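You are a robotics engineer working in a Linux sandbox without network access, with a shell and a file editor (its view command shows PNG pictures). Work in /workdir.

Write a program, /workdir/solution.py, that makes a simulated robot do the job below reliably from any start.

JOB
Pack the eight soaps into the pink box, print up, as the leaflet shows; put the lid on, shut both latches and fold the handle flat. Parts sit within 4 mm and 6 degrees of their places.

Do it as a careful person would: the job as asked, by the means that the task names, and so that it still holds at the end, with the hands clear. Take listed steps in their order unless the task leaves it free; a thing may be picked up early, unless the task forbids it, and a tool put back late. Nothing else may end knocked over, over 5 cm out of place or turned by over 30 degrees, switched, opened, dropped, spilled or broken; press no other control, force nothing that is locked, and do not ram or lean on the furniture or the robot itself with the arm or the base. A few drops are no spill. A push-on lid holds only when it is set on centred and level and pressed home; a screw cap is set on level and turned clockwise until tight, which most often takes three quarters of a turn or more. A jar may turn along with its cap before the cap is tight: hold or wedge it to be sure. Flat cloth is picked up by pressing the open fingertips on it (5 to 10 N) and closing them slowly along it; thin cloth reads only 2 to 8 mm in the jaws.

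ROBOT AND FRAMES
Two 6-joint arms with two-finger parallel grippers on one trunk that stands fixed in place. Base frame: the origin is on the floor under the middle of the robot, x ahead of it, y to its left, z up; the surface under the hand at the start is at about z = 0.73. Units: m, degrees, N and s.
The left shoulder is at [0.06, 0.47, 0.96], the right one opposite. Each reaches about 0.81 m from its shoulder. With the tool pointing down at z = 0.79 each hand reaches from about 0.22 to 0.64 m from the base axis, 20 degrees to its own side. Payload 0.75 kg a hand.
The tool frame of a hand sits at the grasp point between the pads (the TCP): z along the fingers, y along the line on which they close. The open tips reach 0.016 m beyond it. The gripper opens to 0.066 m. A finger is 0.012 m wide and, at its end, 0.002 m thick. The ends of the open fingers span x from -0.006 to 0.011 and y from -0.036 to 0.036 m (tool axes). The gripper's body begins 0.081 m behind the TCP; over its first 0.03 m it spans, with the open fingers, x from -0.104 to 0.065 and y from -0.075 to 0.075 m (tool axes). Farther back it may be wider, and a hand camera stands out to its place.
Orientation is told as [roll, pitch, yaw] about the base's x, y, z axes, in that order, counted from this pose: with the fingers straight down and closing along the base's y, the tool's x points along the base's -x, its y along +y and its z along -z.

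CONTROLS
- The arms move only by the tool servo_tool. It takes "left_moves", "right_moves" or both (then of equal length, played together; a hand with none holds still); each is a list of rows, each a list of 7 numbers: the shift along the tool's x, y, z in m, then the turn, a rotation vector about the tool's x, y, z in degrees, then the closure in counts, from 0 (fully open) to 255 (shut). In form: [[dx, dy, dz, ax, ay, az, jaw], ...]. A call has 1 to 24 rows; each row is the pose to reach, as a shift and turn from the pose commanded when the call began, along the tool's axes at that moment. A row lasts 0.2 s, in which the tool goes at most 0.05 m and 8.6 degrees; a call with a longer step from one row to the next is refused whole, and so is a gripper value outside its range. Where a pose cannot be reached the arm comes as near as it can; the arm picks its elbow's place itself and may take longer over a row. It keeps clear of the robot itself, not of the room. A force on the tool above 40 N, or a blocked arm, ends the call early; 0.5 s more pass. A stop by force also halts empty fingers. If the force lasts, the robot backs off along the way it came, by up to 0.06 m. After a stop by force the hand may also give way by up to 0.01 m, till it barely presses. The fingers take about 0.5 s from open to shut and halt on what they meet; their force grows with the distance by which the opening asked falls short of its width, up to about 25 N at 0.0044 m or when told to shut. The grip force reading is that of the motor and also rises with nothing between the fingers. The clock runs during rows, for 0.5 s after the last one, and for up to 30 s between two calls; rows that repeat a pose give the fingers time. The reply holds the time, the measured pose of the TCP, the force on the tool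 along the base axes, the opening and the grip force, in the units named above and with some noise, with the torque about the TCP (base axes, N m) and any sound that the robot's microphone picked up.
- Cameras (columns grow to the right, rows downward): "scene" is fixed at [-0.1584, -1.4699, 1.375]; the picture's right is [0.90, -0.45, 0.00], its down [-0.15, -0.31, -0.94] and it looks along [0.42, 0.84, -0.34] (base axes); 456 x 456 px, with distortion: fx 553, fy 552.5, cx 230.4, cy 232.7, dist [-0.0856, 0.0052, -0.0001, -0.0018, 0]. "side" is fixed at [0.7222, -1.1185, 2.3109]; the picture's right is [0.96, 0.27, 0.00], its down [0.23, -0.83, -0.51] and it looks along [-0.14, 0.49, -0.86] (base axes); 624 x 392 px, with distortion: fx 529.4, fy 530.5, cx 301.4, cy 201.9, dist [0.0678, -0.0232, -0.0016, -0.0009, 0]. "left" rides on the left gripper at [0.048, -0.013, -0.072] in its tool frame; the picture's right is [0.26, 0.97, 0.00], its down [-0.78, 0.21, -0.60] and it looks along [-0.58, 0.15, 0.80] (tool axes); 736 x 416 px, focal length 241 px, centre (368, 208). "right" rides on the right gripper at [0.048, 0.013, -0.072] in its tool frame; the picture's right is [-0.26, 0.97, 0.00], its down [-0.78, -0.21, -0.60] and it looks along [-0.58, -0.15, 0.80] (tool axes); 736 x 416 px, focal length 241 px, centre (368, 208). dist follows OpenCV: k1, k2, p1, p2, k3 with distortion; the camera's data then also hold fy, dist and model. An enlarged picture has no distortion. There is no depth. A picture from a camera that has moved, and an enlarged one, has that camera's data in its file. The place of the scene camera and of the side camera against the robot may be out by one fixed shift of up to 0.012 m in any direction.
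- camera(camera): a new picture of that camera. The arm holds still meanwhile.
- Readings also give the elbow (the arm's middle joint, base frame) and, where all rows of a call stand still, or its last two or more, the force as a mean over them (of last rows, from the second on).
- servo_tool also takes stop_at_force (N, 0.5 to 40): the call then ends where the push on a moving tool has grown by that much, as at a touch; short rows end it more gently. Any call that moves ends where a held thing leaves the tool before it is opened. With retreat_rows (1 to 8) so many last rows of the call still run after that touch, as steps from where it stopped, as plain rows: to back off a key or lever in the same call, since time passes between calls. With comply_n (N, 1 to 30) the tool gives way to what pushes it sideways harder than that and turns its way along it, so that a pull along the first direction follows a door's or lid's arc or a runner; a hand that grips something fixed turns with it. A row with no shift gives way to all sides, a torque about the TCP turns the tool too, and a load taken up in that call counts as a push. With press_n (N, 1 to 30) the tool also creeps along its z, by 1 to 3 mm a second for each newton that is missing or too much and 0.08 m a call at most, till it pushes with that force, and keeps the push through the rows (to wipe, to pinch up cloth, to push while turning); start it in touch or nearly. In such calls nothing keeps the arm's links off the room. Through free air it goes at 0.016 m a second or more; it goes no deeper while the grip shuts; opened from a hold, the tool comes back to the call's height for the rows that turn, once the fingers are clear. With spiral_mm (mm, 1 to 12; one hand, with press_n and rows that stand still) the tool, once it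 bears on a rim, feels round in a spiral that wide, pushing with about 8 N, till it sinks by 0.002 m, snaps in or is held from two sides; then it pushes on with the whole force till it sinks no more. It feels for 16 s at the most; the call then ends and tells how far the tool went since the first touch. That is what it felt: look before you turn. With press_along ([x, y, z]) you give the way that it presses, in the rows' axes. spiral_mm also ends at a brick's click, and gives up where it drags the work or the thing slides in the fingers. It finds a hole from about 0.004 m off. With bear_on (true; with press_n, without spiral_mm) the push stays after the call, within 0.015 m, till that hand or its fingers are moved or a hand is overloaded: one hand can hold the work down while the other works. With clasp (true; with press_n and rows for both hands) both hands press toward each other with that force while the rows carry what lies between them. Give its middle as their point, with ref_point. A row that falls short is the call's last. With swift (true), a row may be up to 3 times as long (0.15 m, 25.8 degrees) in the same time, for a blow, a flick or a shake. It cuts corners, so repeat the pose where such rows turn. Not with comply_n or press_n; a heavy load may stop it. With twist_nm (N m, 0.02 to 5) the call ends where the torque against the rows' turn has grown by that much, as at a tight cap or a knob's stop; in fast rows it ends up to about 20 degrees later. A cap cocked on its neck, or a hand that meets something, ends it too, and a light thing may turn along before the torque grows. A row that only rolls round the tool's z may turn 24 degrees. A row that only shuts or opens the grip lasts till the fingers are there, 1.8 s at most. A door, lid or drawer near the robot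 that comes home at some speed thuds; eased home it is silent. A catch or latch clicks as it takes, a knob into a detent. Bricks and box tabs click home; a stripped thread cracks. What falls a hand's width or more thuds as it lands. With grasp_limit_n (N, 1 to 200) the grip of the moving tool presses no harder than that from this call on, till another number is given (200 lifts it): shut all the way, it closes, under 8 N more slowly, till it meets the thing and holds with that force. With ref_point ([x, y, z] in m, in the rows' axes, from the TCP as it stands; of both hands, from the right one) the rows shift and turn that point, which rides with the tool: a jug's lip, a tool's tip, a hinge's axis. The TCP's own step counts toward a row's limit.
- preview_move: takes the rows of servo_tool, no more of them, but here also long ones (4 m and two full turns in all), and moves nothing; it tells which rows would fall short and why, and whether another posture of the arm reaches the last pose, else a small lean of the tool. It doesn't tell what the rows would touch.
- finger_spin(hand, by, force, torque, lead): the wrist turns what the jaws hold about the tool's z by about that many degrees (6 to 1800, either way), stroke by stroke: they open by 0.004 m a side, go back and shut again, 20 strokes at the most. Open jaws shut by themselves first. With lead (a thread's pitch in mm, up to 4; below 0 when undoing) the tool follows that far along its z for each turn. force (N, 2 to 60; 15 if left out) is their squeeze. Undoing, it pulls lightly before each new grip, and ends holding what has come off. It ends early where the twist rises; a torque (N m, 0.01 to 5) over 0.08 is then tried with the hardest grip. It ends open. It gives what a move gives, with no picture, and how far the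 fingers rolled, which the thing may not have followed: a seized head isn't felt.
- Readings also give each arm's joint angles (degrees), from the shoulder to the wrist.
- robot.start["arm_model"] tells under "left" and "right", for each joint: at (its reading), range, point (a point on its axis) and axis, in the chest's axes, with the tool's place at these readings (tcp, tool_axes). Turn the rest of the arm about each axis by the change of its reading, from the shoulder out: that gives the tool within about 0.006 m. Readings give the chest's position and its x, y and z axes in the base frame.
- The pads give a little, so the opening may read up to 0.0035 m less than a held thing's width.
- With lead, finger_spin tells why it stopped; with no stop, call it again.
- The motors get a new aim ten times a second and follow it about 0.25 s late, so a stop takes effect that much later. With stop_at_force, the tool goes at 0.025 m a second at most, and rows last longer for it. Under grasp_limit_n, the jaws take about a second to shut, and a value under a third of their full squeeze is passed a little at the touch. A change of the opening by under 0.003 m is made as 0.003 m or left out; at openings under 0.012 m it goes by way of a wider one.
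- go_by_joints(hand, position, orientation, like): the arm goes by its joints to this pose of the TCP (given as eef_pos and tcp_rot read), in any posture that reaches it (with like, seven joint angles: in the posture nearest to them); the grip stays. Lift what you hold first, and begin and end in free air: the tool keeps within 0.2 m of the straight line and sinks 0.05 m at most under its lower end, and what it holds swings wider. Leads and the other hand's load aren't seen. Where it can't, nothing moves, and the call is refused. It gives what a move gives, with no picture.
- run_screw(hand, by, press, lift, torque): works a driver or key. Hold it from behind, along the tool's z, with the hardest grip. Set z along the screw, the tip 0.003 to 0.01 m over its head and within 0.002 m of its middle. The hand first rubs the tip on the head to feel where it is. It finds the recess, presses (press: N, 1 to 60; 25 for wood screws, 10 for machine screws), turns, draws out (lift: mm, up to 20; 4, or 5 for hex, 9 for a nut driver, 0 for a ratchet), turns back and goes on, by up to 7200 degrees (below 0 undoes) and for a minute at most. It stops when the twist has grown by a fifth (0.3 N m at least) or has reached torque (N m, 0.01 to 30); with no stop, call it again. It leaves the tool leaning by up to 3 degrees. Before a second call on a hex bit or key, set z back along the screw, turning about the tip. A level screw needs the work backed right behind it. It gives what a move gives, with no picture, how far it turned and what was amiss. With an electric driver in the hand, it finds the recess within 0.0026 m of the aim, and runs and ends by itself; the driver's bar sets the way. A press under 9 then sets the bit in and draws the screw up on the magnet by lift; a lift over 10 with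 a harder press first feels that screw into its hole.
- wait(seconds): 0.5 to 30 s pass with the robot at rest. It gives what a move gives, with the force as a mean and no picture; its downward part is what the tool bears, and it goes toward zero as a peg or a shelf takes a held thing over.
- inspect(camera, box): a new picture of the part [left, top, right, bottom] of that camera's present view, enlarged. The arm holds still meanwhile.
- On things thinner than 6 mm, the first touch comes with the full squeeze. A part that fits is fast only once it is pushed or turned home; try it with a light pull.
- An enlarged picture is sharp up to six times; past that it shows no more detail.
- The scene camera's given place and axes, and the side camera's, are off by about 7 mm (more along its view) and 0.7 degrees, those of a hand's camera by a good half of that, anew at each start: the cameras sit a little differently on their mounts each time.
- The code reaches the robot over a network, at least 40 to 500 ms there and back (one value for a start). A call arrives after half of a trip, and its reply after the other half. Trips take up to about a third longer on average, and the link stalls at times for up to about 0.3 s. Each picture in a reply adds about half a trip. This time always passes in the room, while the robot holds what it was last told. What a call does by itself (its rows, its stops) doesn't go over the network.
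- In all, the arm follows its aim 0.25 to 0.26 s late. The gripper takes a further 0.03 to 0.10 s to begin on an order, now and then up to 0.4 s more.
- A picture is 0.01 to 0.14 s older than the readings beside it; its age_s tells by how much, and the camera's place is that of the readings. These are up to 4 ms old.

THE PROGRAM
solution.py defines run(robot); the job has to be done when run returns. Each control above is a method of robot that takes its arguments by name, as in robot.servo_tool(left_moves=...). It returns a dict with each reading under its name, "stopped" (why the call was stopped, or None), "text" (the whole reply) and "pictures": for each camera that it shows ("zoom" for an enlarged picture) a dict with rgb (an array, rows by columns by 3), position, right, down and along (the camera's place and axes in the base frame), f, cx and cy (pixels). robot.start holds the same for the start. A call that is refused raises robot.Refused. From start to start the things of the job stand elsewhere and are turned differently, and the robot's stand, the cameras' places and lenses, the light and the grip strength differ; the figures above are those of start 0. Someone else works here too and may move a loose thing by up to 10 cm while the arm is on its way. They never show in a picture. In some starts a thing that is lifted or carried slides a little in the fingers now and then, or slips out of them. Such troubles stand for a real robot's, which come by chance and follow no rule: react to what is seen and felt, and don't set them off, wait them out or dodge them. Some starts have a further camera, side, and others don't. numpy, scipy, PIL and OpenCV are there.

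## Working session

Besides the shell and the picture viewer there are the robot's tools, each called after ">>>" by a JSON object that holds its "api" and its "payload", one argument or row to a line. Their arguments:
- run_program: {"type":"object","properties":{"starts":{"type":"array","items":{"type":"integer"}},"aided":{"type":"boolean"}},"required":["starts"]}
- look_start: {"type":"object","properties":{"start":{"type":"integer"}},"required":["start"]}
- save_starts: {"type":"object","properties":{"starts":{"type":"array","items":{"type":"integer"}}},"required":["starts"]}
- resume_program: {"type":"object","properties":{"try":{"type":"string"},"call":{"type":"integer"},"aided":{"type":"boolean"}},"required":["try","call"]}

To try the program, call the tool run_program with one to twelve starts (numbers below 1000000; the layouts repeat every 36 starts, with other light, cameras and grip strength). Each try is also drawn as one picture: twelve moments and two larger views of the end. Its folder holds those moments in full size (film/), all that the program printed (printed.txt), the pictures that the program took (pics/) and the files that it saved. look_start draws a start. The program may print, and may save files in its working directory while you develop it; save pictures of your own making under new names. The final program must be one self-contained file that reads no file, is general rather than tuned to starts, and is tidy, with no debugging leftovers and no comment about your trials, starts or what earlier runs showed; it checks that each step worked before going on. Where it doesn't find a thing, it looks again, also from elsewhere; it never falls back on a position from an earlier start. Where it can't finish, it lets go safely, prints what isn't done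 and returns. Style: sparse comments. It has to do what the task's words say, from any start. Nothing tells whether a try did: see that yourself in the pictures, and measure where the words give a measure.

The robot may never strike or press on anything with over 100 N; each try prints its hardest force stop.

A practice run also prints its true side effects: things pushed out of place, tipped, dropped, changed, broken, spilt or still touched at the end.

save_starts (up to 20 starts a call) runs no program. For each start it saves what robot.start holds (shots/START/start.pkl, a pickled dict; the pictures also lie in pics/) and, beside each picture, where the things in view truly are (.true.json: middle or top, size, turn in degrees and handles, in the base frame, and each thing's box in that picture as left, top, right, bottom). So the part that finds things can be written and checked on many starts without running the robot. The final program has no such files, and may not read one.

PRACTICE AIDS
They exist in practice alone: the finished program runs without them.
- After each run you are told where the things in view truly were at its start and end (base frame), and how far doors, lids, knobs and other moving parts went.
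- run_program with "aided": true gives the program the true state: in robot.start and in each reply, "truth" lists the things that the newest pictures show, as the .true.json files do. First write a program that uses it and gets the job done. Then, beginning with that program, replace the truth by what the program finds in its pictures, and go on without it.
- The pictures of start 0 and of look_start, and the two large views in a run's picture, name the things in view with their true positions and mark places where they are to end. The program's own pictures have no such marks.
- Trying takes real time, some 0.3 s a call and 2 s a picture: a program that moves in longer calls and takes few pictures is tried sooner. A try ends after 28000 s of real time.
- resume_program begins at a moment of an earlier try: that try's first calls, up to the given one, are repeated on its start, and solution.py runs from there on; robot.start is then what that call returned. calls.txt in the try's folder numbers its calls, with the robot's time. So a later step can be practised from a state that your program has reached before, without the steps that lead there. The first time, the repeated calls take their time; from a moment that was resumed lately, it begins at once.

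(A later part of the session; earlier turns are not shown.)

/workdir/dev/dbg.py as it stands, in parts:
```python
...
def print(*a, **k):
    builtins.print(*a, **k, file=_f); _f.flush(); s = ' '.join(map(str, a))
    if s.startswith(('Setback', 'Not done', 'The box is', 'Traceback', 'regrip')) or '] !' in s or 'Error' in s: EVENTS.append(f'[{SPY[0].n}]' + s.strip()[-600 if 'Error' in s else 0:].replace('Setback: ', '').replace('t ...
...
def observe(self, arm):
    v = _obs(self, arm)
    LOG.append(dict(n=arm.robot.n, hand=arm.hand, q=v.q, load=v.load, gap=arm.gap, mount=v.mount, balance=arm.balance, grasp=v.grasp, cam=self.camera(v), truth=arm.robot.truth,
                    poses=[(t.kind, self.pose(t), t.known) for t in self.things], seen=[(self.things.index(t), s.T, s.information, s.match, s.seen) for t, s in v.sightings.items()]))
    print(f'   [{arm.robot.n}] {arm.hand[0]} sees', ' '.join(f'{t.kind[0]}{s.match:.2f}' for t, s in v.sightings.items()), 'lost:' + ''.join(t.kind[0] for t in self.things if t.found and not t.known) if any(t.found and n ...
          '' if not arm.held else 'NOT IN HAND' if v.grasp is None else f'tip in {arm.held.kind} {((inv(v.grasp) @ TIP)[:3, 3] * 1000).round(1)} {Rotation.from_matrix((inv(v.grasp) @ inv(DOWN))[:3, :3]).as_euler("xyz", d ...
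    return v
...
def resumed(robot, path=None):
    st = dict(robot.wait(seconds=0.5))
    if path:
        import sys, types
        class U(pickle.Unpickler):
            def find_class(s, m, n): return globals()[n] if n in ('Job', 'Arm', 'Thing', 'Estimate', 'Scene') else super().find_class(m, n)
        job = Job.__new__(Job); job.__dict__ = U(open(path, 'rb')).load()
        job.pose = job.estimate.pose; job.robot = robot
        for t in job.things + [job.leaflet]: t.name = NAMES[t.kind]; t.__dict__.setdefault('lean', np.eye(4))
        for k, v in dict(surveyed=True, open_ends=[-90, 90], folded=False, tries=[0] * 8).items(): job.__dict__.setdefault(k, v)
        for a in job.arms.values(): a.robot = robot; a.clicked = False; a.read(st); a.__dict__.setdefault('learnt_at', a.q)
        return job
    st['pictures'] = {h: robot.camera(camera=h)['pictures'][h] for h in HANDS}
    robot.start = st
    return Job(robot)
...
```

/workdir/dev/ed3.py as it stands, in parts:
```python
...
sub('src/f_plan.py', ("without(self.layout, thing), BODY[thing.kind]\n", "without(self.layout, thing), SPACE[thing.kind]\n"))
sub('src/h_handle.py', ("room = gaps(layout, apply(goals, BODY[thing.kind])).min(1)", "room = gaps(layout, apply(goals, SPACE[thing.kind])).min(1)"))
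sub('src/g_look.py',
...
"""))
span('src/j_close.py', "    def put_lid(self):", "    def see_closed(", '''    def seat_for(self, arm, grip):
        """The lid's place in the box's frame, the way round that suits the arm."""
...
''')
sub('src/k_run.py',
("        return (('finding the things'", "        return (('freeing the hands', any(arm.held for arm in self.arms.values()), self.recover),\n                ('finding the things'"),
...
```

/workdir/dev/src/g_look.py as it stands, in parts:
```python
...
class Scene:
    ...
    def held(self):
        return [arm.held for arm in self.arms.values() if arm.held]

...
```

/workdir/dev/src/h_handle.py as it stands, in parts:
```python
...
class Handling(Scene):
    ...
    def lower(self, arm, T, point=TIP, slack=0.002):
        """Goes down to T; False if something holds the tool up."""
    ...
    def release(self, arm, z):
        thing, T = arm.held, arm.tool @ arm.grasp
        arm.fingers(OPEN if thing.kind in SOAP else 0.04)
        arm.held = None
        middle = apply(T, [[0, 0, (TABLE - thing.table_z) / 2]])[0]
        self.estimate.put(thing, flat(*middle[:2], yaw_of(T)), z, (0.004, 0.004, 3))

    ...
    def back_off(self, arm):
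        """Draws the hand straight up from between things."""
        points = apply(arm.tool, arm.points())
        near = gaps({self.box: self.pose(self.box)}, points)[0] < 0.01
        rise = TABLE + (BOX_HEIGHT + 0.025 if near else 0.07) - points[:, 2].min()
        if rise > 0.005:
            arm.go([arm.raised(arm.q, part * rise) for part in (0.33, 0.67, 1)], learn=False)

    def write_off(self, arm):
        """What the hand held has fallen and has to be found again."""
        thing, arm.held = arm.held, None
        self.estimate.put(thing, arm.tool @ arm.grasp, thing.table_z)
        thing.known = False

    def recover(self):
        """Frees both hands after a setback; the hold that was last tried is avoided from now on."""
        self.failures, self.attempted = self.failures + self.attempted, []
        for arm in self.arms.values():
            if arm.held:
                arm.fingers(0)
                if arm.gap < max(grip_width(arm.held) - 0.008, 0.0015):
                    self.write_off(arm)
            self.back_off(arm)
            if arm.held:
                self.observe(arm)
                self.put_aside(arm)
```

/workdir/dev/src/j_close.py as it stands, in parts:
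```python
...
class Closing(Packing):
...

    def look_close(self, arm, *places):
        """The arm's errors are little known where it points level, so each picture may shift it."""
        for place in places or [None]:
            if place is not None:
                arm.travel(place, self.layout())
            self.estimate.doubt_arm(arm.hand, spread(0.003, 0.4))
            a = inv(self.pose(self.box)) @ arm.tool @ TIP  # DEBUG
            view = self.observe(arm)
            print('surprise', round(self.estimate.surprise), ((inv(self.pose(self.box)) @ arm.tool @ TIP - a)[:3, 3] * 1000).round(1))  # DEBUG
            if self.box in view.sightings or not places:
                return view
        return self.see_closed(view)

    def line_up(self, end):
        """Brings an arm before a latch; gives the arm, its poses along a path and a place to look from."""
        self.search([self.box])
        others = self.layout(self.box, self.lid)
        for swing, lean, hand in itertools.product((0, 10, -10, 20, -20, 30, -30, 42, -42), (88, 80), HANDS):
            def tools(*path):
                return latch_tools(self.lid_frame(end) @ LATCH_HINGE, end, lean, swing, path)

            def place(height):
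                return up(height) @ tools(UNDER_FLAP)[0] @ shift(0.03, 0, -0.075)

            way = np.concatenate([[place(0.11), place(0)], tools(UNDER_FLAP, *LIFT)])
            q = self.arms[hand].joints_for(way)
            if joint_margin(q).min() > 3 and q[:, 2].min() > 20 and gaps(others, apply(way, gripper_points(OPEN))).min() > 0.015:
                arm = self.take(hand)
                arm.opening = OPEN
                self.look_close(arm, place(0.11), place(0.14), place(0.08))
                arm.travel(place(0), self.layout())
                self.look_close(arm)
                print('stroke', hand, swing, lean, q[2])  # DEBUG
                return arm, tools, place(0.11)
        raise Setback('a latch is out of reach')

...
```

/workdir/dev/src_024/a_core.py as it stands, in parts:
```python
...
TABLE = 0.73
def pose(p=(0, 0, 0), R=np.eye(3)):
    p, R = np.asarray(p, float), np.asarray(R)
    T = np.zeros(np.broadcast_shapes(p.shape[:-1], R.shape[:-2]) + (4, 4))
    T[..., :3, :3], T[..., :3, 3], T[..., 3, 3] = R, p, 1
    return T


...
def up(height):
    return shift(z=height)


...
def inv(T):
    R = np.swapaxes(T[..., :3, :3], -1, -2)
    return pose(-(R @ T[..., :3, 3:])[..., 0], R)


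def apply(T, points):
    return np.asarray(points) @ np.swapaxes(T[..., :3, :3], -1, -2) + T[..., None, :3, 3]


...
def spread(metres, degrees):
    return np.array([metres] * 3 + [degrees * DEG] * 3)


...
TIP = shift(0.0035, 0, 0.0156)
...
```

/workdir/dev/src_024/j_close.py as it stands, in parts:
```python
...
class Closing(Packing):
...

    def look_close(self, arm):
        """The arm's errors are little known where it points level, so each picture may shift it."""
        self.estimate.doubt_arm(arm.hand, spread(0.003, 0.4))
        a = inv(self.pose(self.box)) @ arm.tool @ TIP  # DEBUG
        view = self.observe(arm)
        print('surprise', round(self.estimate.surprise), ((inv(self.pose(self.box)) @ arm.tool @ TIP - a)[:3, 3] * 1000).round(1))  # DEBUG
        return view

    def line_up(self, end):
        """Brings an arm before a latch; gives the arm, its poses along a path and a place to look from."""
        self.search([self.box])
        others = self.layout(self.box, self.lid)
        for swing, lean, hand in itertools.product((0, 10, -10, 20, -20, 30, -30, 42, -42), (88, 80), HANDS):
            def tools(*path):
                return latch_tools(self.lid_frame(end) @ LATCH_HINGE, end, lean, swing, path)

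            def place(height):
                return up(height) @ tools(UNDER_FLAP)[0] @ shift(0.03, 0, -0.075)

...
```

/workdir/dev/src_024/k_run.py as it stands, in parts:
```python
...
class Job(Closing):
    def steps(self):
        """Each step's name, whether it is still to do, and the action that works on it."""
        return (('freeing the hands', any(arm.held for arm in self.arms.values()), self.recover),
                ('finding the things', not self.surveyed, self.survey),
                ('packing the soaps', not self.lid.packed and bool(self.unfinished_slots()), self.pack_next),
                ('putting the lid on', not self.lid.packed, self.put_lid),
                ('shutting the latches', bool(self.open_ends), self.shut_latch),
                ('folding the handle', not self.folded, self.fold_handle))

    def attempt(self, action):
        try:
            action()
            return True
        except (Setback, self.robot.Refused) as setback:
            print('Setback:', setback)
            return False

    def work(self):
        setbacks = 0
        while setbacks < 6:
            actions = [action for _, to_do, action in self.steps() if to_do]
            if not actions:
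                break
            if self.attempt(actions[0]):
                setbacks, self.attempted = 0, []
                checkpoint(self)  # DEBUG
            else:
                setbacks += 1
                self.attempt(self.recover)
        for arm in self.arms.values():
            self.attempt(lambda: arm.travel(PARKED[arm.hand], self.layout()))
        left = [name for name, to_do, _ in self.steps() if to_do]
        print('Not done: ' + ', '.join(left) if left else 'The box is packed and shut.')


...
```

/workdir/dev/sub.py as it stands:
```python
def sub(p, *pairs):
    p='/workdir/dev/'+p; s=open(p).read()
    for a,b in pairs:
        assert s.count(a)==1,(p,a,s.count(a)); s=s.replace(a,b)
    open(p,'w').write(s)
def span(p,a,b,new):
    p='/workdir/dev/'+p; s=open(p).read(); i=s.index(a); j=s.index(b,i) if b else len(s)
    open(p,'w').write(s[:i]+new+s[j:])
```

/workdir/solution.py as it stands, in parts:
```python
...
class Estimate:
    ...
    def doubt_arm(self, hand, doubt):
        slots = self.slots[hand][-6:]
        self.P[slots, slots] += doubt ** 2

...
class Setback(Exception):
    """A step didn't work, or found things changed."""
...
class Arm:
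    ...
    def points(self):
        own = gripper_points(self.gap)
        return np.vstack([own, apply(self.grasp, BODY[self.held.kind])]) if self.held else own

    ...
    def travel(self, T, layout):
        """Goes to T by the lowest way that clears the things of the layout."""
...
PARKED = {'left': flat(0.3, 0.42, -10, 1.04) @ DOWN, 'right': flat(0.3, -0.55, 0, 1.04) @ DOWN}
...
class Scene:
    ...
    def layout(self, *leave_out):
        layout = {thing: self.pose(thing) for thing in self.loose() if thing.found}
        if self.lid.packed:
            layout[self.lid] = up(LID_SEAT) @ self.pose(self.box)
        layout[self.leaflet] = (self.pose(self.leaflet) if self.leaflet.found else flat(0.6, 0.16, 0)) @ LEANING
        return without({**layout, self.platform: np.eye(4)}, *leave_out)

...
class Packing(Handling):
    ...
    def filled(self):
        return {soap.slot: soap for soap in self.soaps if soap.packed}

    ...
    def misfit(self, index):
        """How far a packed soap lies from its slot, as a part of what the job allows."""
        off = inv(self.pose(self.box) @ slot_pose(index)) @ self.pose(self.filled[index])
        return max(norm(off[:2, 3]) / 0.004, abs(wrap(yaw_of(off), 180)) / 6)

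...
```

```bash
cd /workdir/dev && cat > e50.py <<'EOF'
from sub import *
span('src/j_close.py','    def look_close(self, arm, *places):','    def line_up(self, end):','''    def look_close(self, arm):
        """The arm's errors are little known where it points level, so each picture may shift it."""
        self.estimate.doubt_arm(arm.hand, spread(0.003, 0.4))
        a = inv(self.pose(self.box)) @ arm.tool @ TIP  # DEBUG
        view = self.observe(arm)
        print('surprise', round(self.estimate.surprise), ((inv(self.pose(self.box)) @ arm.tool @ TIP - a)[:3, 3] * 1000).round(1))  # DEBUG
        return view

    def sight_end(self, arm, places):
        """Looks at the box's end from one place after the other till it shows."""
        for place in places:
            arm.travel(place, self.layout())
            if self.box in self.look_close(arm).sightings:
                return
        self.box.known = False
        raise Setback('the box is not where it was')

''')
sub('src/j_close.py',("self.look_close(arm, place(0.11), place(0.14), place(0.08))","self.sight_end(arm, map(place, (0.11, 0.14, 0.08)))"))
sub('src/k_run.py',("""                ('shutting the latches',""","""                ('seating the lid', not self.seated, self.check_lid),
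                ('shutting the latches',"""),
("while setbacks < 6:","while setbacks < 10:"),
("""        for arm in self.arms.values():
            self.attempt(lambda: arm.travel(PARKED[arm.hand], self.layout()))
        left = [name for name, to_do, _ in self.steps() if to_do]
""","""        for arm in self.arms.values():
            if arm.held:
                self.attempt(lambda: self.let_go(arm))
            self.attempt(lambda: arm.travel(PARKED[arm.hand], self.layout()))
        left = [name for name, to_do, _ in self.steps() if to_do]
        left += [f'centring a {soap.name}' for index, soap in self.filled.items() if self.misfit(index) > 1]
"""),
("except (Setback, self.robot.Refused) as setback:","except (Setback, self.robot.Refused, np.linalg.LinAlgError) as setback:"))
sub('src/h_handle.py',("""    def write_off(self, arm):""","""    def let_go(self, arm):
        \"\"\"As a last resort, lowers what the hand holds onto whatever lies beneath.\"\"\"
        while (high := arm.points_now()[:, 2].min() - TABLE) > 0.004 and not arm.pressed:
            if not self.lower(arm, up(-min(high, 0.015)) @ arm.tool):
                break
        self.release(arm, arm.held.table_z)
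        self.back_off(arm)

    def write_off(self, arm):"""))
sub('src/h_handle.py',("arm.points_now()[:, 2]","apply(arm.tool, arm.points())[:, 2]"))
sub('dbg.py',("t.__dict__.setdefault('lean', np.eye(4))","t.__dict__.setdefault('lean', None)"),("folded=False, tries","folded=False, seated=False, tries"))
EOF
python e50.py && cd .. && python dev/build.py dev/dbg.py dev/r1.py && python -c "import solution" && python -m pyflakes solution.py 2>&1 | head; cat dev/src/a_core.py dev/src/d_room.py; rm -f log.txt
```

```text
python3.13: No module named pyflakes
"""Pack eight soaps into the pink box, put the lid on, shut the latches, fold the handle."""
import base64
import itertools

import cv2
import numpy as np
from scipy.spatial.transform import Rotation

# ---------------------------------------------------------------- poses (4 x 4, or stacks of them)

DEG = np.pi / 180
TABLE = 0.73


def pose(p=(0, 0, 0), R=np.eye(3)):
    p, R = np.asarray(p, float), np.asarray(R)
    T = np.zeros(np.broadcast_shapes(p.shape[:-1], R.shape[:-2]) + (4, 4))
    T[..., :3, :3], T[..., :3, 3], T[..., 3, 3] = R, p, 1
    return T


def shift(x=0.0, y=0.0, z=0.0):
    return pose(np.stack(np.broadcast_arrays(x, y, z), -1))


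def up(height):
    return shift(z=height)


def turn(axis, degrees):
    c, s = np.cos(degrees * DEG), np.sin(degrees * DEG)
    i, j = ((1, 2), (2, 0), (0, 1))['xyz'.index(axis)]
    T = np.tile(np.eye(4), np.shape(c) + (1, 1))
    T[..., i, i], T[..., i, j], T[..., j, i], T[..., j, j] = c, -s, s, c
    return T


def flat(x, y, yaw, z=TABLE):
    return shift(x, y, z) @ turn('z', yaw)


def inv(T):
    R = np.swapaxes(T[..., :3, :3], -1, -2)
    return pose(-(R @ T[..., :3, 3:])[..., 0], R)


def apply(T, points):
    return np.asarray(points) @ np.swapaxes(T[..., :3, :3], -1, -2) + T[..., None, :3, 3]


def from_twist(twist):
    """Shift in m, then rotation vector in radians."""
    return pose(twist[..., :3], Rotation.from_rotvec(twist[..., 3:]).as_matrix())


def to_twist(T):
    return np.concatenate([T[..., :3, 3], Rotation.from_matrix(T[..., :3, :3]).as_rotvec()], -1)


def adjoint(T):
    R = T[:3, :3]
    return np.block([[R, np.cross(T[:3, 3], R.T).T], [np.zeros((3, 3)), R]])


def between(A, B, parts):
    """Poses at these parts of the straight way from A to B."""
    return A @ from_twist(np.outer(parts, to_twist(inv(A) @ B)))


def yaw_of(T):
    return np.arctan2(T[..., 1, 0], T[..., 0, 0]) / DEG


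def tilt_of(T):
    return np.arccos(np.clip(T[..., 2, 2], -1, 1)) / DEG


def wrap(degrees, period=360):
    return (degrees + period / 2) % period - period / 2


def norm(v):
    return np.linalg.norm(v, axis=-1)


def unit(v):
    return v / (norm(v)[..., None] + 1e-12)


def spread(metres, degrees):
    return np.array([metres] * 3 + [degrees * DEG] * 3)


def grid(*axes):
    return np.stack(np.meshgrid(*axes, indexing='ij'), -1).reshape(-1, len(axes))


# ---------------------------------------------------------------- the robot

HANDS = ('right', 'left')
SHOULDER = {'left': np.array([0.06, 0.47, 0.96]), 'right': np.array([0.06, -0.47, 0.96])}
UPPER_ARM, FOREARM, HAND = 0.3059, 0.3, 0.2
# Joints: azimuth, upper arm elevation, elbow bend, forearm roll, wrist bend, wrist roll.
JOINT_LOW = np.array([-110, 8, 6, -170, 10, -171])
JOINT_HIGH = np.array([110, 135, 150, 170, 123, 171])
STIFFNESS = np.array([3.3, 3.3, 0.65, 0.65])  # N m a degree, from the upper arm to the wrist bend
DOWN = pose(R=np.diag([-1.0, 1.0, -1.0]))
TIP = shift(0.0035, 0, 0.0156)
OPEN = 0.066


def joint_frames(hand, q):
    T, frames = pose(SHOULDER[hand]), []
    angles = np.moveaxis(q * [1, -1, 1, 1, 1, 1], -1, 0)
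    for axis, angle, length in zip('zyyxyx', angles, (0, UPPER_ARM, FOREARM, 0, 0, HAND)):
        T = T @ turn(axis, angle)
        frames.append(T)
        T = T @ shift(length)
    return frames + [T @ turn('y', 90)]


def forward(hand, q):
    return joint_frames(hand, q)[-1]


def joints(hand, T):
    """Joint angles for a tool pose; beyond reach the elbow bend turns negative."""
    wrist = T[..., :3, 3] - HAND * T[..., :3, 2] - SHOULDER[hand]
    cos = (norm(wrist) ** 2 - UPPER_ARM ** 2 - FOREARM ** 2) / (2 * UPPER_ARM * FOREARM)
    bend = np.arccos(np.clip(cos, -1, 1))
    azimuth = np.arctan2(wrist[..., 1], wrist[..., 0]) / DEG
    rise = (np.arctan2(wrist[..., 2], norm(wrist[..., :2]))
            + np.arctan2(FOREARM * np.sin(bend), UPPER_ARM + FOREARM * np.cos(bend))) / DEG
    M = inv(turn('z', azimuth) @ turn('y', bend / DEG - rise)) @ T @ turn('y', -90)
    return np.stack([azimuth, rise, bend / DEG - 100 * np.maximum(cos - 1, 0),
                     np.arctan2(M[..., 1, 0], -M[..., 2, 0]) / DEG,
                     np.arccos(np.clip(M[..., 0, 0], -1, 1)) / DEG,
                     np.arctan2(M[..., 0, 1], M[..., 0, 2]) / DEG], -1)


def joint_margin(q):
    return np.minimum(q - JOINT_LOW, JOINT_HIGH - q).min(-1)


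def gravity_torques(hand, q, load):
    frames = joint_frames(hand, q)
    elbow, wrist, tool = (frames[i][..., :3, 3] for i in (2, 4, 6))
    gripper = (wrist + tool) / 2 - 0.01 * frames[6][..., :3, 0]
    torques = []
    for i, axis in ((1, 1), (2, 1), (3, 0), (4, 1)):
        masses = ((elbow, 1.0 * (i < 2)), (wrist, 1.0 * (i < 3)), (gripper, 0.9), (tool, load))
        moment = sum(mass * (place - frames[i][..., :3, 3]) for place, mass in masses)
        torques.append((np.cross(moment, [0, 0, -9.8]) * frames[i][..., :3, axis]).sum(-1))
    return np.stack(torques, -1) * [-1, 1, 1, 1]


def bearing_down(hand, q):
    """How far each joint's command has to lead it for the tool to press down with one newton."""
    extra = np.zeros(q.shape)
    extra[..., 1:5] = (gravity_torques(hand, q, 1 / 9.8) - gravity_torques(hand, q, 0)) / STIFFNESS
    return extra


def finger_points(gap, heights=(0, 0.01, 0.02, 0.035, 0.057, 0.067)):
    """Corners of one finger's cross-sections at these heights over its tip, in the tool frame."""
    return np.array([[x, gap / 2 + y, 0.0156 - h] for h in heights
                     for x in (-0.0011 - 0.38 * h, 0.0079 + 0.21 * h + 0.3 * max(h - 0.035, 0))
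                     for y in (0.09 * h, min(0.0023 + 0.42 * h, 0.028))])


# ---------------------------------------------------------------- the things

SOAP = {'red': np.array([0.113, 0.058, 0.035]), 'green': np.array([0.121, 0.060, 0.044]),
        'cream': np.array([0.113, 0.056, 0.030])}
NAMES = {kind: kind + ' soap' * (kind in SOAP) for kind in (*SOAP, 'box', 'lid', 'leaflet', 'platform')}
MASS = {'red': 0.202, 'green': 0.28, 'cream': 0.165, 'lid': 0.2}

# The box's frame lies in the middle of its foot, the lid's in the middle of its lower edge,
# a soap's in the middle of its printed face; x runs along each. Outlines are half length,
# half width and corner radius.
BOX_HEIGHT, BOX_FLOOR, SKIRT = 0.15, 0.003, 0.0157
RIM_OUT, RIM_IN = np.array([0.1462, 0.095, 0.0384]), np.array([0.1354, 0.084, 0.0287])
FOOT_OUT, FOOT_IN = np.array([0.1157, 0.0666, 0.021]), np.array([0.1141, 0.0647, 0.019])
BRACKET = np.array([0.1606, 0.0459, 0.137])
LID_OUT, LID_SEAT = np.array([0.1513, 0.1, 0.0425]), 0.139


def outline_distance(points, outline):
    q = np.abs(points[..., :2]) - outline[..., :2] + outline[..., 2:]
    return norm(np.maximum(q, 0)) + np.minimum(q.max(-1), 0) - outline[..., 2]


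def outline_points(outline, z, along=18, across=8, corner=5):
    """Points and outward normals round a rounded rectangle."""
    a, b, r = outline
    angles = (np.arange(4 * corner) + 0.5) / corner * np.pi / 2
    rows = [[np.sign(c) * (a - r) + r * c, np.sign(s) * (b - r) + r * s, z, c, s, 0]
            for c, s in zip(np.cos(angles), np.sin(angles))]
    for s in (1, -1):
        rows += [[t * (a - r), s * b, z, 0, s, 0] for t in np.linspace(-1, 1, along)]
        rows += [[s * a, t * (b - r), z, s, 0, 0] for t in np.linspace(-1, 1, across)]
    return np.hsplit(np.array(rows), 2)


def block_corners(low, high):
    return grid(*zip(low, high))


# ---------------------------------------------------------------- clearances

# Each thing as upright prisms: half length, half width, corner radius, bottom, top.
PRISMS = {kind: [(length / 2 + 0.004, width / 2, 0.002, -height, 0)] for kind, (length, width, height) in SOAP.items()}
PRISMS['lid'] = [(*LID_OUT, 0, 0.021), (0.161, 0.038, 0, 0, 0.018), (0.058, 0.005, 0, 0, 0.057)]
PRISMS['box'] = [(0.123, 0.073, 0.026, 0, 0.048), (0.134, 0.083, 0.032, 0.055, 0.13), (*RIM_OUT, 0.132, BOX_HEIGHT),
                 (0.165, 0.046, 0, 0.095, 0.14)]
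PRISMS['leaflet'] = [(0.08, 0.215, 0, 0, 0.3)]
PRISMS['platform'] = [(0.165, 0.65, 0, 0.83, 0.93)]
LEANING = turn('y', 27) @ shift(0.08)


def prism_points(a, b, r, bottom, top):
    ring = outline_points((a, b, r), 0, int(2 * a / 0.03) + 2, int(2 * b / 0.03) + 2, 2 if r > 0.01 else 1)[0]
    inner = grid(*(np.linspace(-c, c, int(2 * c / 0.05) + 2)[1:-1] for c in (a, b)), [bottom])
    return np.vstack([ring + [0, 0, bottom], ring + [0, 0, top], inner])


BODY = {kind: np.vstack([prism_points(*prism) for prism in prisms]) for kind, prisms in PRISMS.items()}
# With what the box overhangs, and the room that the lid needs to be lifted.
SPACE = {**BODY, 'box': np.vstack([BODY['box'], BODY['box'][BODY['box'][:, 2] > 0.135] * [1, 1, 0.1]]),
         'lid': np.vstack([BODY['lid'], prism_points(0.161, 0.038, 0, 0.1, 0.135), prism_points(*LID_OUT, 0.1, 0.135)])}


def gripper_points(gap):
    # Lower edges of the finger rail and of the two cameras: x, y and height over the tips.
    edges = (((-0.018, 0.02, 0.09), (-0.018, 0.075, 0.09), 5), ((0.018, 0.02, 0.09), (0.018, 0.075, 0.09), 5),
             ((0.018, 0.075, 0.115), (-0.018, 0.075, 0.115), 2), ((0.05, 0.016, 0.089), (0.065, 0.016, 0.101), 2),
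             ((0.065, 0.016, 0.115), (0.065, 0.016, 0.13), 2), ((-0.102, 0.022, 0.111), (-0.06, 0.022, 0.131), 5),
             ((-0.111, 0.022, 0.132), (-0.09, 0.022, 0.155), 2), ((0.032, 0.025, 0.14), (0.032, 0.025, 0.26), 4),
             ((-0.032, 0.025, 0.16), (-0.032, 0.025, 0.26), 3))
    body = np.vstack([np.linspace(*edge) for edge in edges]) * [1, 1, -1] + [0, 0, TIP[2, 3]]
    half = np.vstack([finger_points(gap), body])
    return np.vstack([half, half * [1, -1, 1]])


def gaps(layout, points):
    """The least distance of each cloud of points to each thing of a layout {thing: pose}."""
    result = []
    for thing, T in layout.items():
        local = apply(inv(T), points)
        least = 1.0
        for *outline, bottom, top in PRISMS[thing.kind]:
            out = outline_distance(local, np.array(outline))
            over = np.maximum(bottom - local[..., 2], local[..., 2] - top)
            distance = np.hypot(np.maximum(out, 0), np.maximum(over, 0)) + np.minimum(np.maximum(out, over), 0)
            least = np.minimum(least, distance.min(-1))
        result.append(least)
    return np.stack(result, -1)


def wall_gap(points):
    """The least distance to the walls of each cloud of points that reaches into the box, in the box's frame."""
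    height = np.minimum(points[..., 2:] / BOX_HEIGHT, 1)
    inside = -outline_distance(points, FOOT_IN + height * (RIM_IN - FOOT_IN))
    over = points[..., 2] - BOX_HEIGHT
    return np.where((inside > 0) & (over > 0), np.hypot(inside, over), np.maximum(inside, over)).min(-1)


def without(layout, *things):
    return {thing: T for thing, T in layout.items() if thing not in things}


def grip_pose(tilt, offset=0.0, depth=0.014):
    """The tool in a thing's frame: tips this far along x and under the top, pointing toward x by tilt."""
    return shift(offset, 0, -depth) @ turn('y', -tilt) @ DOWN @ inv(TIP)
```

```bash
cd /workdir && cat dev/src/b_vision.py
```

```text
# ---------------------------------------------------------------- pictures

PRINT_CELL = 0.001
PRINTS = {kind: cv2.imdecode(np.frombuffer(base64.b64decode(text), np.uint8), 0).astype(np.float32)
          for kind, text in PRINT_PICTURES.items()}
# Glare on the film begins at these multiples of the wrapper's own brightness.
GLARE = {'red': 2.25, 'green': 2.25, 'cream': 1.3}


def blur(image, sigma):
    return cv2.GaussianBlur(image, (0, 0), sigma)


def sample(image, pixels):
    maps = (pixels - 0.5).astype(np.float32).reshape(-1, pixels.shape[-2], 2)
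    return cv2.remap(image, maps, None, cv2.INTER_LINEAR).reshape(pixels.shape[:-1] + image.shape[2:])


class View:
    """A hand camera's picture. Poses given to the fitting functions are in this camera's frame."""

    def __init__(self, picture, balance=1.0):
        self.rgb = blur(np.minimum(picture['rgb'] * (balance / np.min(balance)), 255).astype(np.float32), 0.6)
        self.grey = self.rgb.mean(2)
        self.f, self.centre = picture['f'], np.array([picture['cx'], picture['cy']])
        self.free = np.zeros(self.grey.shape, np.float32)
        self.free[4:-4, 4:-4] = 1

    def project(self, points):
        return points[..., :2] / np.maximum(points[..., 2:], 0.004) * self.f + self.centre

    def hide(self, points, margin=4):
        points = points[points[:, 2] > 0.01]
        if len(points) < 3:
            return
        hull = cv2.convexHull(np.round(self.project(points)).astype(np.int32))
        cv2.fillConvexPoly(self.free, hull, 0)
        cv2.polylines(self.free, [hull], True, 0, 2 * margin)

    def hide_fingers(self, mount, gap):
        for side in (1, -1):
            self.hide(apply(inv(mount), finger_points(gap, (0, 0.057, 0.072, 0.086)) * [1, side, 1]))

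    def rectify(self, image, T, shape, cell):
        """The x-y plane of T as a picture with x to the right and y down, and where it is seen."""
        rows, columns = ((np.arange(n) - (n - 1) / 2) * cell for n in shape)
        points = rows[:, None, None] * T[:3, 1] + columns[:, None] * T[:3, 0] + T[:3, 3]
        pixels = self.project(points)
        coarse = 0.4 * cell * self.f / max(T[2, 3], 0.05)
        seen = (sample(self.free, pixels) > 0.99) & (points[..., 2] > 0.02)
        return sample(blur(image, coarse) if coarse > 0.6 else image, pixels), seen.astype(np.float32)


class Sighting:
    """A thing's pose in the camera frame, with the information on a twist applied before it."""

    def __init__(self, T, information, match, seen):
        self.T, self.information, self.match, self.seen = T, information, match, seen


# ---------------------------------------------------------------- colours

NEUTRAL = 0.4


def ramp(value, low, high):
    return np.clip((value - low) / (high - low), 0, 1)


def redness(rgb):
    return (rgb[..., 0] - rgb[..., 1]) / (rgb[..., 0] + rgb[..., 1] + 10)


def yellowness(rgb):
    return (rgb[..., 1] - rgb[..., 2]) / (rgb[..., 1] + rgb[..., 2] + 10)


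def blueness(rgb):
    return (rgb[..., 2] - rgb[..., 0]) / (rgb[..., 2] + rgb[..., 0] + 10)


def pinkness(rgb):
    return np.exp(-((redness(rgb) - 0.15) / 0.095) ** 4)


def washed_out(rgb):
    return ramp(rgb[..., 0], 240, 250)


def colour_map(view, kind):
    red, yellow = redness(view.rgb), yellowness(view.rgb)
    if kind == 'box':
        return pinkness(view.rgb) * ramp(-yellow, -0.08, -0.04)
    level = np.percentile(view.grey[view.free == view.free.max()], 35)
    bright = ramp(view.grey / level, 1.1, 1.4) * ramp(-np.abs(red), -0.09, -0.06)
    # White print and glare count neither for nor against a coloured wrapper.
    if kind == 'red':
        return np.maximum(ramp(red, 0.08, 0.22), NEUTRAL * bright)
    if kind == 'green':
        return np.maximum(ramp(yellow - red, 0.06, 0.14) * ramp(-red, -0.015, 0.015), NEUTRAL * bright)
    return bright * ramp(yellow, 0.01, 0.045) if kind == 'cream' else bright


def find_blobs(view, camera, kind, half, z, count, margin=0.012, cell=0.005):
    """Likely places (x, y, yaw, score) of a rectangle of this colour at height z, best first."""
    middle = np.array([0.55, -0.22])
    shape = (int(1.6 / cell) | 1, int(0.9 / cell) | 1)
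    colour, seen = view.rectify(colour_map(view, kind), inv(camera) @ shift(*middle, z), shape, cell)
    colour = (colour - NEUTRAL) * seen
    n = int((norm(half) + margin) / cell) + 1
    cells = grid(*[np.arange(-n, n + 1) * cell] * 2)[:, ::-1]
    yaws, scores = np.arange(0, 180, 7.5), []
    for yaw in yaws:
        outside = (np.abs(cells @ turn('z', yaw)[:2, :2]) - half).max(1).reshape(2 * n + 1, -1)
        kernel = np.where(outside < 0, 1, -0.5 * (outside < margin)) / (outside < 0).sum()
        scores.append(cv2.filter2D(colour, -1, kernel.astype(np.float32), borderType=cv2.BORDER_CONSTANT))
    best, turns, found = np.max(scores, 0), np.argmax(scores, 0), []
    while len(found) < count and best.max() > 0.15:
        row, column = np.unravel_index(best.argmax(), shape)
        place = middle + (np.array([column, row]) - (np.array(shape[::-1]) - 1) / 2) * cell
        found.append((*place, yaws[turns[row, column]], best.max()))
        cv2.circle(best, (int(column), int(row)), int(1.8 * half[1] / cell), 0, -1)
    return found


# ---------------------------------------------------------------- soaps, by their print

def print_detail(patch, seen, sigma):
    def mean(image, s):
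        return blur(image * seen, s) / (blur(seen, s) + 1e-3)

    detail = mean(patch, sigma) - mean(patch, 3.5 * sigma)
    energy = mean(detail ** 2, 9)
    return detail / np.sqrt(energy + 0.3 * energy[seen > 0].mean() + 1e-3)


def search_print(view, kind, T, reach, turns):
    """The poses near T at which the print fits best, one for each turn, best first."""
    cell = 2 * PRINT_CELL
    model = cv2.resize(PRINTS[kind], None, fx=0.5, fy=0.5, interpolation=cv2.INTER_AREA)
    model = print_detail(model, np.ones_like(model), 0.9)
    n, found = int(reach / cell), []
    for angle in turns:
        turned = T @ turn('z', angle)
        patch, seen = view.rectify(view.grey, turned, np.add(model.shape, 2 * n), cell)
        if seen.sum() > 0.25 * model.size:
            scores = cv2.matchTemplate(print_detail(patch, seen, 0.9) * seen, model, cv2.TM_CCORR)
            _, score, _, (column, row) = cv2.minMaxLoc(scores)
            found.append((score, turned @ shift((column - n) * cell, (row - n) * cell)))
    return [T for _, T in sorted(found, key=lambda item: -item[0])]


def fit_print(view, kind, T):
    model = PRINTS[kind]
    rows, columns = ((np.arange(n) - (n - 1) / 2) * PRINT_CELL for n in model.shape)
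    points = grid(rows, columns, [0.0])[:, [1, 0, 2]]
    finest = max(0.8, 0.7 * norm(T[:3, 3]) / view.f / PRINT_CELL)
    for sigma in (2.5, 2.5, 2, 2, 1.5, 1.5, 1, 1, 0, 0, 0):
        sigma = max(sigma, finest)
        patch, seen = view.rectify(view.grey, T, model.shape, PRINT_CELL)
        if seen.any():
            glare = blur(patch, 1) > GLARE[kind] * np.percentile(patch[seen > 0], 25)
            seen *= blur(glare * seen, 2) < 0.12
        weight = cv2.erode(seen, np.ones((3, 3)), borderValue=0).ravel()
        if weight.mean() < 0.2:
            return None
        wanted, got = print_detail(model, seen, sigma), print_detail(patch, seen, sigma)
        down, right = np.gradient((wanted + got) / 2, PRINT_CELL)
        ray = points - inv(T)[:3, 3]
        slope = np.c_[right.ravel(), down.ravel()]
        slope = np.c_[slope, -(slope * ray[:, :2]).sum(1) / ray[:, 2]]
        J = np.c_[slope, np.cross(points, slope)]
        error = (wanted - got).ravel()
        robust = weight / (1 + blur((wanted - got) ** 2, 2).ravel() / 0.25)
        information = J.T * robust @ J / (10 * sigma ** 2 * (error ** 2 @ robust / robust.sum() + 0.02))
        normal = J.T * robust @ J + np.diag(spread(0.002, 1.5 if sigma > 1.8 else 4) ** -2)
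        T = T @ from_twist(np.linalg.solve(normal, J.T @ (robust * error)))
    wanted, got = wanted.ravel() * weight, got.ravel() * weight
    back = adjoint(inv(T))
    return Sighting(T, back.T @ information @ back, wanted @ got / (norm(wanted) * norm(got)), weight.mean())


def see_soap(view, kind, T, reach=0.012, turns=(-8, -4, 0, 4, 8), tries=2):
    for guess in search_print(view, kind, T, reach, turns)[:tries]:
        sighting = fit_print(view, kind, guess)
        if sighting and 0.4 < sighting.match < 0.85:
            sighting = fit_print(view, kind, sighting.T)
        as_expected = sighting and (np.abs(to_twist(inv(T) @ sighting.T)) < spread(0.003, 4)).all()
        if sighting and sighting.match > (0.45 if as_expected else 0.6):
            return sighting
    return None


# ---------------------------------------------------------------- fingers, box and lid, by their edges

def edge_pixels(view, T, points, along, outward):
    pixels = view.project(apply(T, points))
    normals = unit(view.project(apply(T, points + 1e-4 * along)) - pixels)[:, ::-1] * [1, -1]
    side = ((view.project(apply(T, points + 1e-4 * outward)) - pixels) * normals).sum(1)
    return pixels, normals * np.sign(side)[:, None]


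def find_edges(view, pixels, normals, radius, rate):
    """How far along its normal the edge lies from each pixel, and how clear it is."""
    steps = np.arange(-radius - 2, radius + 2.01, 0.5)
    line = pixels[:, None] + steps[:, None] * normals[:, None]
    tangents = (normals[:, ::-1] * [1, -1])[:, None]
    profile = np.mean([sample(view.rgb, line + k * tangents) for k in (-3, -1.5, 0, 1.5, 3)], 0)
    slope, steps, each = norm(profile[:, 5:-3] - profile[:, 3:-5]), steps[4:-4], np.arange(len(pixels))
    score = rate(profile[:, :-8], profile[:, 8:]) * np.sqrt(slope / (slope.max(1, keepdims=True) + 1e-6))
    k = np.clip((score * np.exp(-0.5 * (steps / radius) ** 2)).argmax(1), 3, len(steps) - 4)
    clear = score[each, k]
    k = k - 2 + np.argmax([slope[each, k + i] for i in range(-2, 3)], 0)
    a, b, c = (slope[each, k + i] for i in (-1, 0, 1))
    offsets = steps[k] + 0.5 * np.clip(0.5 * (a - c) / np.minimum(a - 2 * b + c, -1e-6), -1, 1)
    return offsets, clear * (sample(view.free, pixels + offsets[:, None] * normals) > 0.99)


def fit_edges(view, T, edges, radii, prior=spread(0.02, 5)):
    """edges(eye) gives the visible points, their directions along and outward, and a rating of colours."""
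    moved = np.zeros(6)
    for radius in radii:
        points, along, outward, rate = edges(inv(T)[:3, 3])
        pixels, normals = edge_pixels(view, T, points, along, outward)
        offsets, clear = find_edges(view, pixels, normals, radius, rate)
        shown = (sample(view.free, pixels) > 0.99) & (apply(T, points)[:, 2] > 0.02)
        used = shown & (clear > 0.25)
        if used.sum() < 12:
            return None
        targets, normals = (pixels + offsets[:, None] * normals)[used], normals[used]
        for _ in range(5):
            P = apply(T, points[used])
            error = ((targets - view.project(P)) * normals).sum(1)
            slope = np.c_[normals, -(normals * P[:, :2]).sum(1) / P[:, 2]] * view.f / P[:, 2:]
            J = np.c_[slope, np.cross(P, slope)]
            weight = 1 / (1 + (error / max(0.5, radius / 4 - 0.3)) ** 2)
            information = J.T * weight @ J
            step = np.linalg.solve(information + np.diag(prior ** -2.0), J.T @ (weight * error) - moved / prior ** 2)
            T, moved = from_twist(step) @ T, moved + step
    return Sighting(T, information, (np.abs(error) < 1).sum() / shown.sum(), shown.mean())


def pink_edge(inner, outer):
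    return pinkness(inner) * ramp(np.abs(redness(inner) - redness(outer)), 0, 0.1)


def brighter(a, b):
    return np.log((a.sum(-1) + 10) / (b.sum(-1) + 10))


def finger_edges(gap):
    lines = (((0.00856, 0.0023, 0.01555), (0.01587, 0.01735, -0.02), np.linspace(0.08, 0.7, 10)),
             ((0.0079, -0.0001, 0.01555), (-0.00114, -0.0001, 0.01555), np.linspace(0.3, 0.75, 5)),
             ((-0.00114, -0.0001, 0.01555), (-0.02105, 0.0054, -0.04), np.linspace(0.08, 0.9, 12)))
    points = np.vstack([a + np.outer(parts, np.subtract(b, a)) for a, b, parts in lines])
    along = np.vstack([np.tile(np.subtract(b, a), (len(parts), 1)) for a, b, parts in lines])
    one = (points + [0, gap / 2, 0], along, points - [0, 0.008, -0.015])
    both = [np.vstack([v, v * [1, -1, 1]]) for v in one]
    return lambda eye: (*both, lambda inner, outer: ramp(brighter(outer, inner), 0, 0.5))


def see_fingers(view, mount, gap):
    edges = finger_edges(gap)
    points, along, outward, _ = edges(None)
    T = inv(mount)
    normals = edge_pixels(view, T, points, along, outward)[1]
    shifts = grid(*[np.arange(-0.013, 0.0131, 0.001)] * 3)
    pixels = view.project(apply(T, points) + shifts[:, None])
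    light = np.log(blur(view.grey, 1.5) + 5)
    score = np.clip(sample(light, pixels + 3 * normals) - sample(light, pixels - 3 * normals), -0.2, 0.35)
    return fit_edges(view, pose(shifts[score.sum(1).argmax()]) @ T, edges, (6, 4, 3, 3), spread(0.006, 0.3))


def box_edges(eye):
    def ray_at(points, z):
        return points + (eye - points) * (z - points[:, 2:]) / (eye[2] - points[:, 2:] + 1e-9)

    def facing(points, outward):
        return (unit(eye - points) * outward).sum(1)

    top, opening = outline_points(RIM_OUT, BOX_HEIGHT), outline_points(RIM_IN, BOX_HEIGHT)
    skirt, foot = outline_points(RIM_OUT, BOX_HEIGHT - SKIRT), outline_points(FOOT_OUT, 0.001)
    ends = grid([1, -1], np.linspace(-0.8, 0.8, 6), [1]) * BRACKET
    bracket = ends, np.sign(ends) * [1, 0, 0]
    parts = ((opening, np.full(len(opening[0]), True)),
             (top, facing(*top) < 0),
             (skirt, (facing(*skirt) > 0.02) & (facing(*skirt) < 0.2) & (np.abs(skirt[0][:, 1]) > 0.065)),
             (foot, (facing(*foot) > 0.2) & (np.abs(foot[0][:, 1]) > 0.065)
              & (outline_distance(ray_at(foot[0], BOX_HEIGHT - SKIRT), RIM_OUT) > 0.004)),
             (bracket, (facing(*bracket) < 0) & (outline_distance(ray_at(ends, BOX_HEIGHT), RIM_OUT) > 0.003)))
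    points, outward = (np.vstack([part[i][visible] for part, visible in parts]) for i in (0, 1))
    is_opening = (np.arange(len(points)) < len(opening[0]))[:, None]

    def rate(inner, outer):
        return np.where(is_opening, np.maximum(pinkness(outer), washed_out(outer)) * ramp(brighter(outer, inner), 0, 0.2),
                        np.maximum(pink_edge(inner, outer), washed_out(inner) * ramp(brighter(inner, outer), 0, 0.25)))

    return points, np.cross([0, 0, 1], outward), outward, rate


LID_PROFILE = np.array([[0, 0], [0, 0.0107], [0.0009, 0.0127], [0.002, 0.0135]])


def lid_edges(eye):
    points, outward = outline_points(LID_OUT, 0, 36, corner=8)
    rays = unit(eye - points)
    near = (rays * outward).sum(1)
    keep = (np.abs(points[:, 1]) > 0.052) & ((near > 0.2) | (rays[:, 2] > 0.25))
    points, outward, near = points[keep], outward[keep], near[keep]
    rings = points - LID_PROFILE[:, None, :1] * outward + LID_PROFILE[:, None, 1:] * [0, 0, 1]
    outermost = (((rings - eye) * outward).sum(-1) / np.maximum(eye[2] - rings[..., 2], 0.01)).argmax(0) * (near < 0)

    def rate(inner, outer):
        contrast = np.maximum(ramp(brighter(inner, outer), 0, 0.25), ramp(redness(outer) - redness(inner), 0.03, 0.1))
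        return contrast * ramp(-redness(inner), -0.09, -0.05)

    return (rings[outermost, np.arange(len(points))], np.cross([0, 0, 1], outward),
            outward - np.outer(near, [0, 0, 1]), rate)


def wall_edges(eye):
    """The foot of the box and the upright outlines of its corners, where the lid and the latches don't hide them."""
    foot, outward = outline_points(FOOT_OUT, 0, 0, 0, 30)
    rising = outline_points(RIM_IN + FOOT_OUT - FOOT_IN, BOX_HEIGHT, 0, 0, 30)[0] - foot
    shown = ((eye - foot) * np.cross(np.cross([0, 0, 1], outward), rising)).sum(1) > 0
    turning, parts = np.flatnonzero(shown != np.roll(shown, 1)), np.linspace(0.1, 0.8, 10)
    corners = np.repeat(turning, len(parts))
    upright = foot[corners] + np.tile(parts, len(turning))[:, None] * rising[corners], rising[corners], outward[corners]
    foot, outward = outline_points(FOOT_OUT, 0.001, 8, 4, 2)
    near = (unit(eye - foot) * outward).sum(1) > 0.2
    level = foot[near], np.cross([0, 0, 1], outward[near]), outward[near] - [0, 0, 1]
    points, along, outward = (np.vstack(pair) for pair in zip(upright, level))
    x, y, z = np.abs(ray := np.linspace(points, eye, 80)).transpose(2, 0, 1)
    hidden = (((outline_distance(ray, LID_OUT) < 0.004) & (np.abs(z - 0.146) < 0.016))
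              | ((np.abs(x - 0.165) < 0.024) & (y < 0.035) & (np.abs(z - 0.126) < 0.031))
              | ((x < 0.165) & (y < 0.049) & (np.abs(z - 0.128) < 0.012))).any(0)
    return points[~hidden], along[~hidden], outward[~hidden], pink_edge


def bracket_edges(eye):
    """The dark gaps over and under the bar that carries a latch, which show from about its own height."""
    points = grid([np.sign(eye[0]) * 0.1595], np.linspace(-0.03, 0.03, 8) if eye[2] < 0.16 else [], [0.1292, 0.138])
    return (points, np.zeros_like(points) + [0, 1, 0], (points - [0, 0, 0.134]) * [0, 0, 1],
            lambda inner, outer: pinkness(inner) * ramp(brighter(inner, outer), 0, 0.3))


def closed_edges(eye):
    """The box with its lid on."""
    seat = np.array([0, 0, LID_SEAT])
    points, *rest = lid_edges(eye - seat)
    *edges, rates = zip((points + seat, *rest), wall_edges(eye), bracket_edges(eye))
    part = np.repeat([0, 1, 2], [len(points) for points in edges[0]])[:, None]
    return (*map(np.vstack, edges), lambda inner, outer: np.choose(part, [rate(inner, outer) for rate in rates]))


def search_outline(view, T, edges, reach=54):
    """T shifted across the picture to where the edges fit best."""
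    points, along, outward, rate = edges(inv(T)[:3, 3])
    if not len(points):
        return T
    pixels, normals = edge_pixels(view, T, points, along, outward)
    shifts = grid(*[np.arange(-reach, reach + 1, 2)] * 2)
    pixels, across = pixels[:, None] + shifts, 3 * normals[:, None]
    score = rate(sample(view.rgb, pixels - across), sample(view.rgb, pixels + across)) * sample(view.free, pixels)
    return shift(*shifts[score.sum(0).argmax()] * np.median(apply(T, points)[:, 2]) / view.f) @ T


def see_outline(view, T, edges, radii=(12, 8, 6, 4, 3, 3), match=0.5):
    sighting = fit_edges(view, T, edges, radii)
    return sighting if sighting and sighting.match > match else None


def follow_outline(view, T, edges):
    return (see_outline(view, T, edges, (6, 4, 3, 3), 0.85) or see_outline(view, T, edges, match=0.7)
            or see_outline(view, search_outline(view, T, edges), edges))


def see_nearest(view, T, edges):
    """The fit of an outline that is nearest to T, since edges behind the thing may fit as well."""
    fits = [see_outline(view, T, edges, (16, 12, 8, 6, 4, 3, 3)[start:]) for start in (4, 2, 0)]
    return max(filter(None, fits), key=lambda fit: fit.match - 0.08 * fits.index(fit), default=None)
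```

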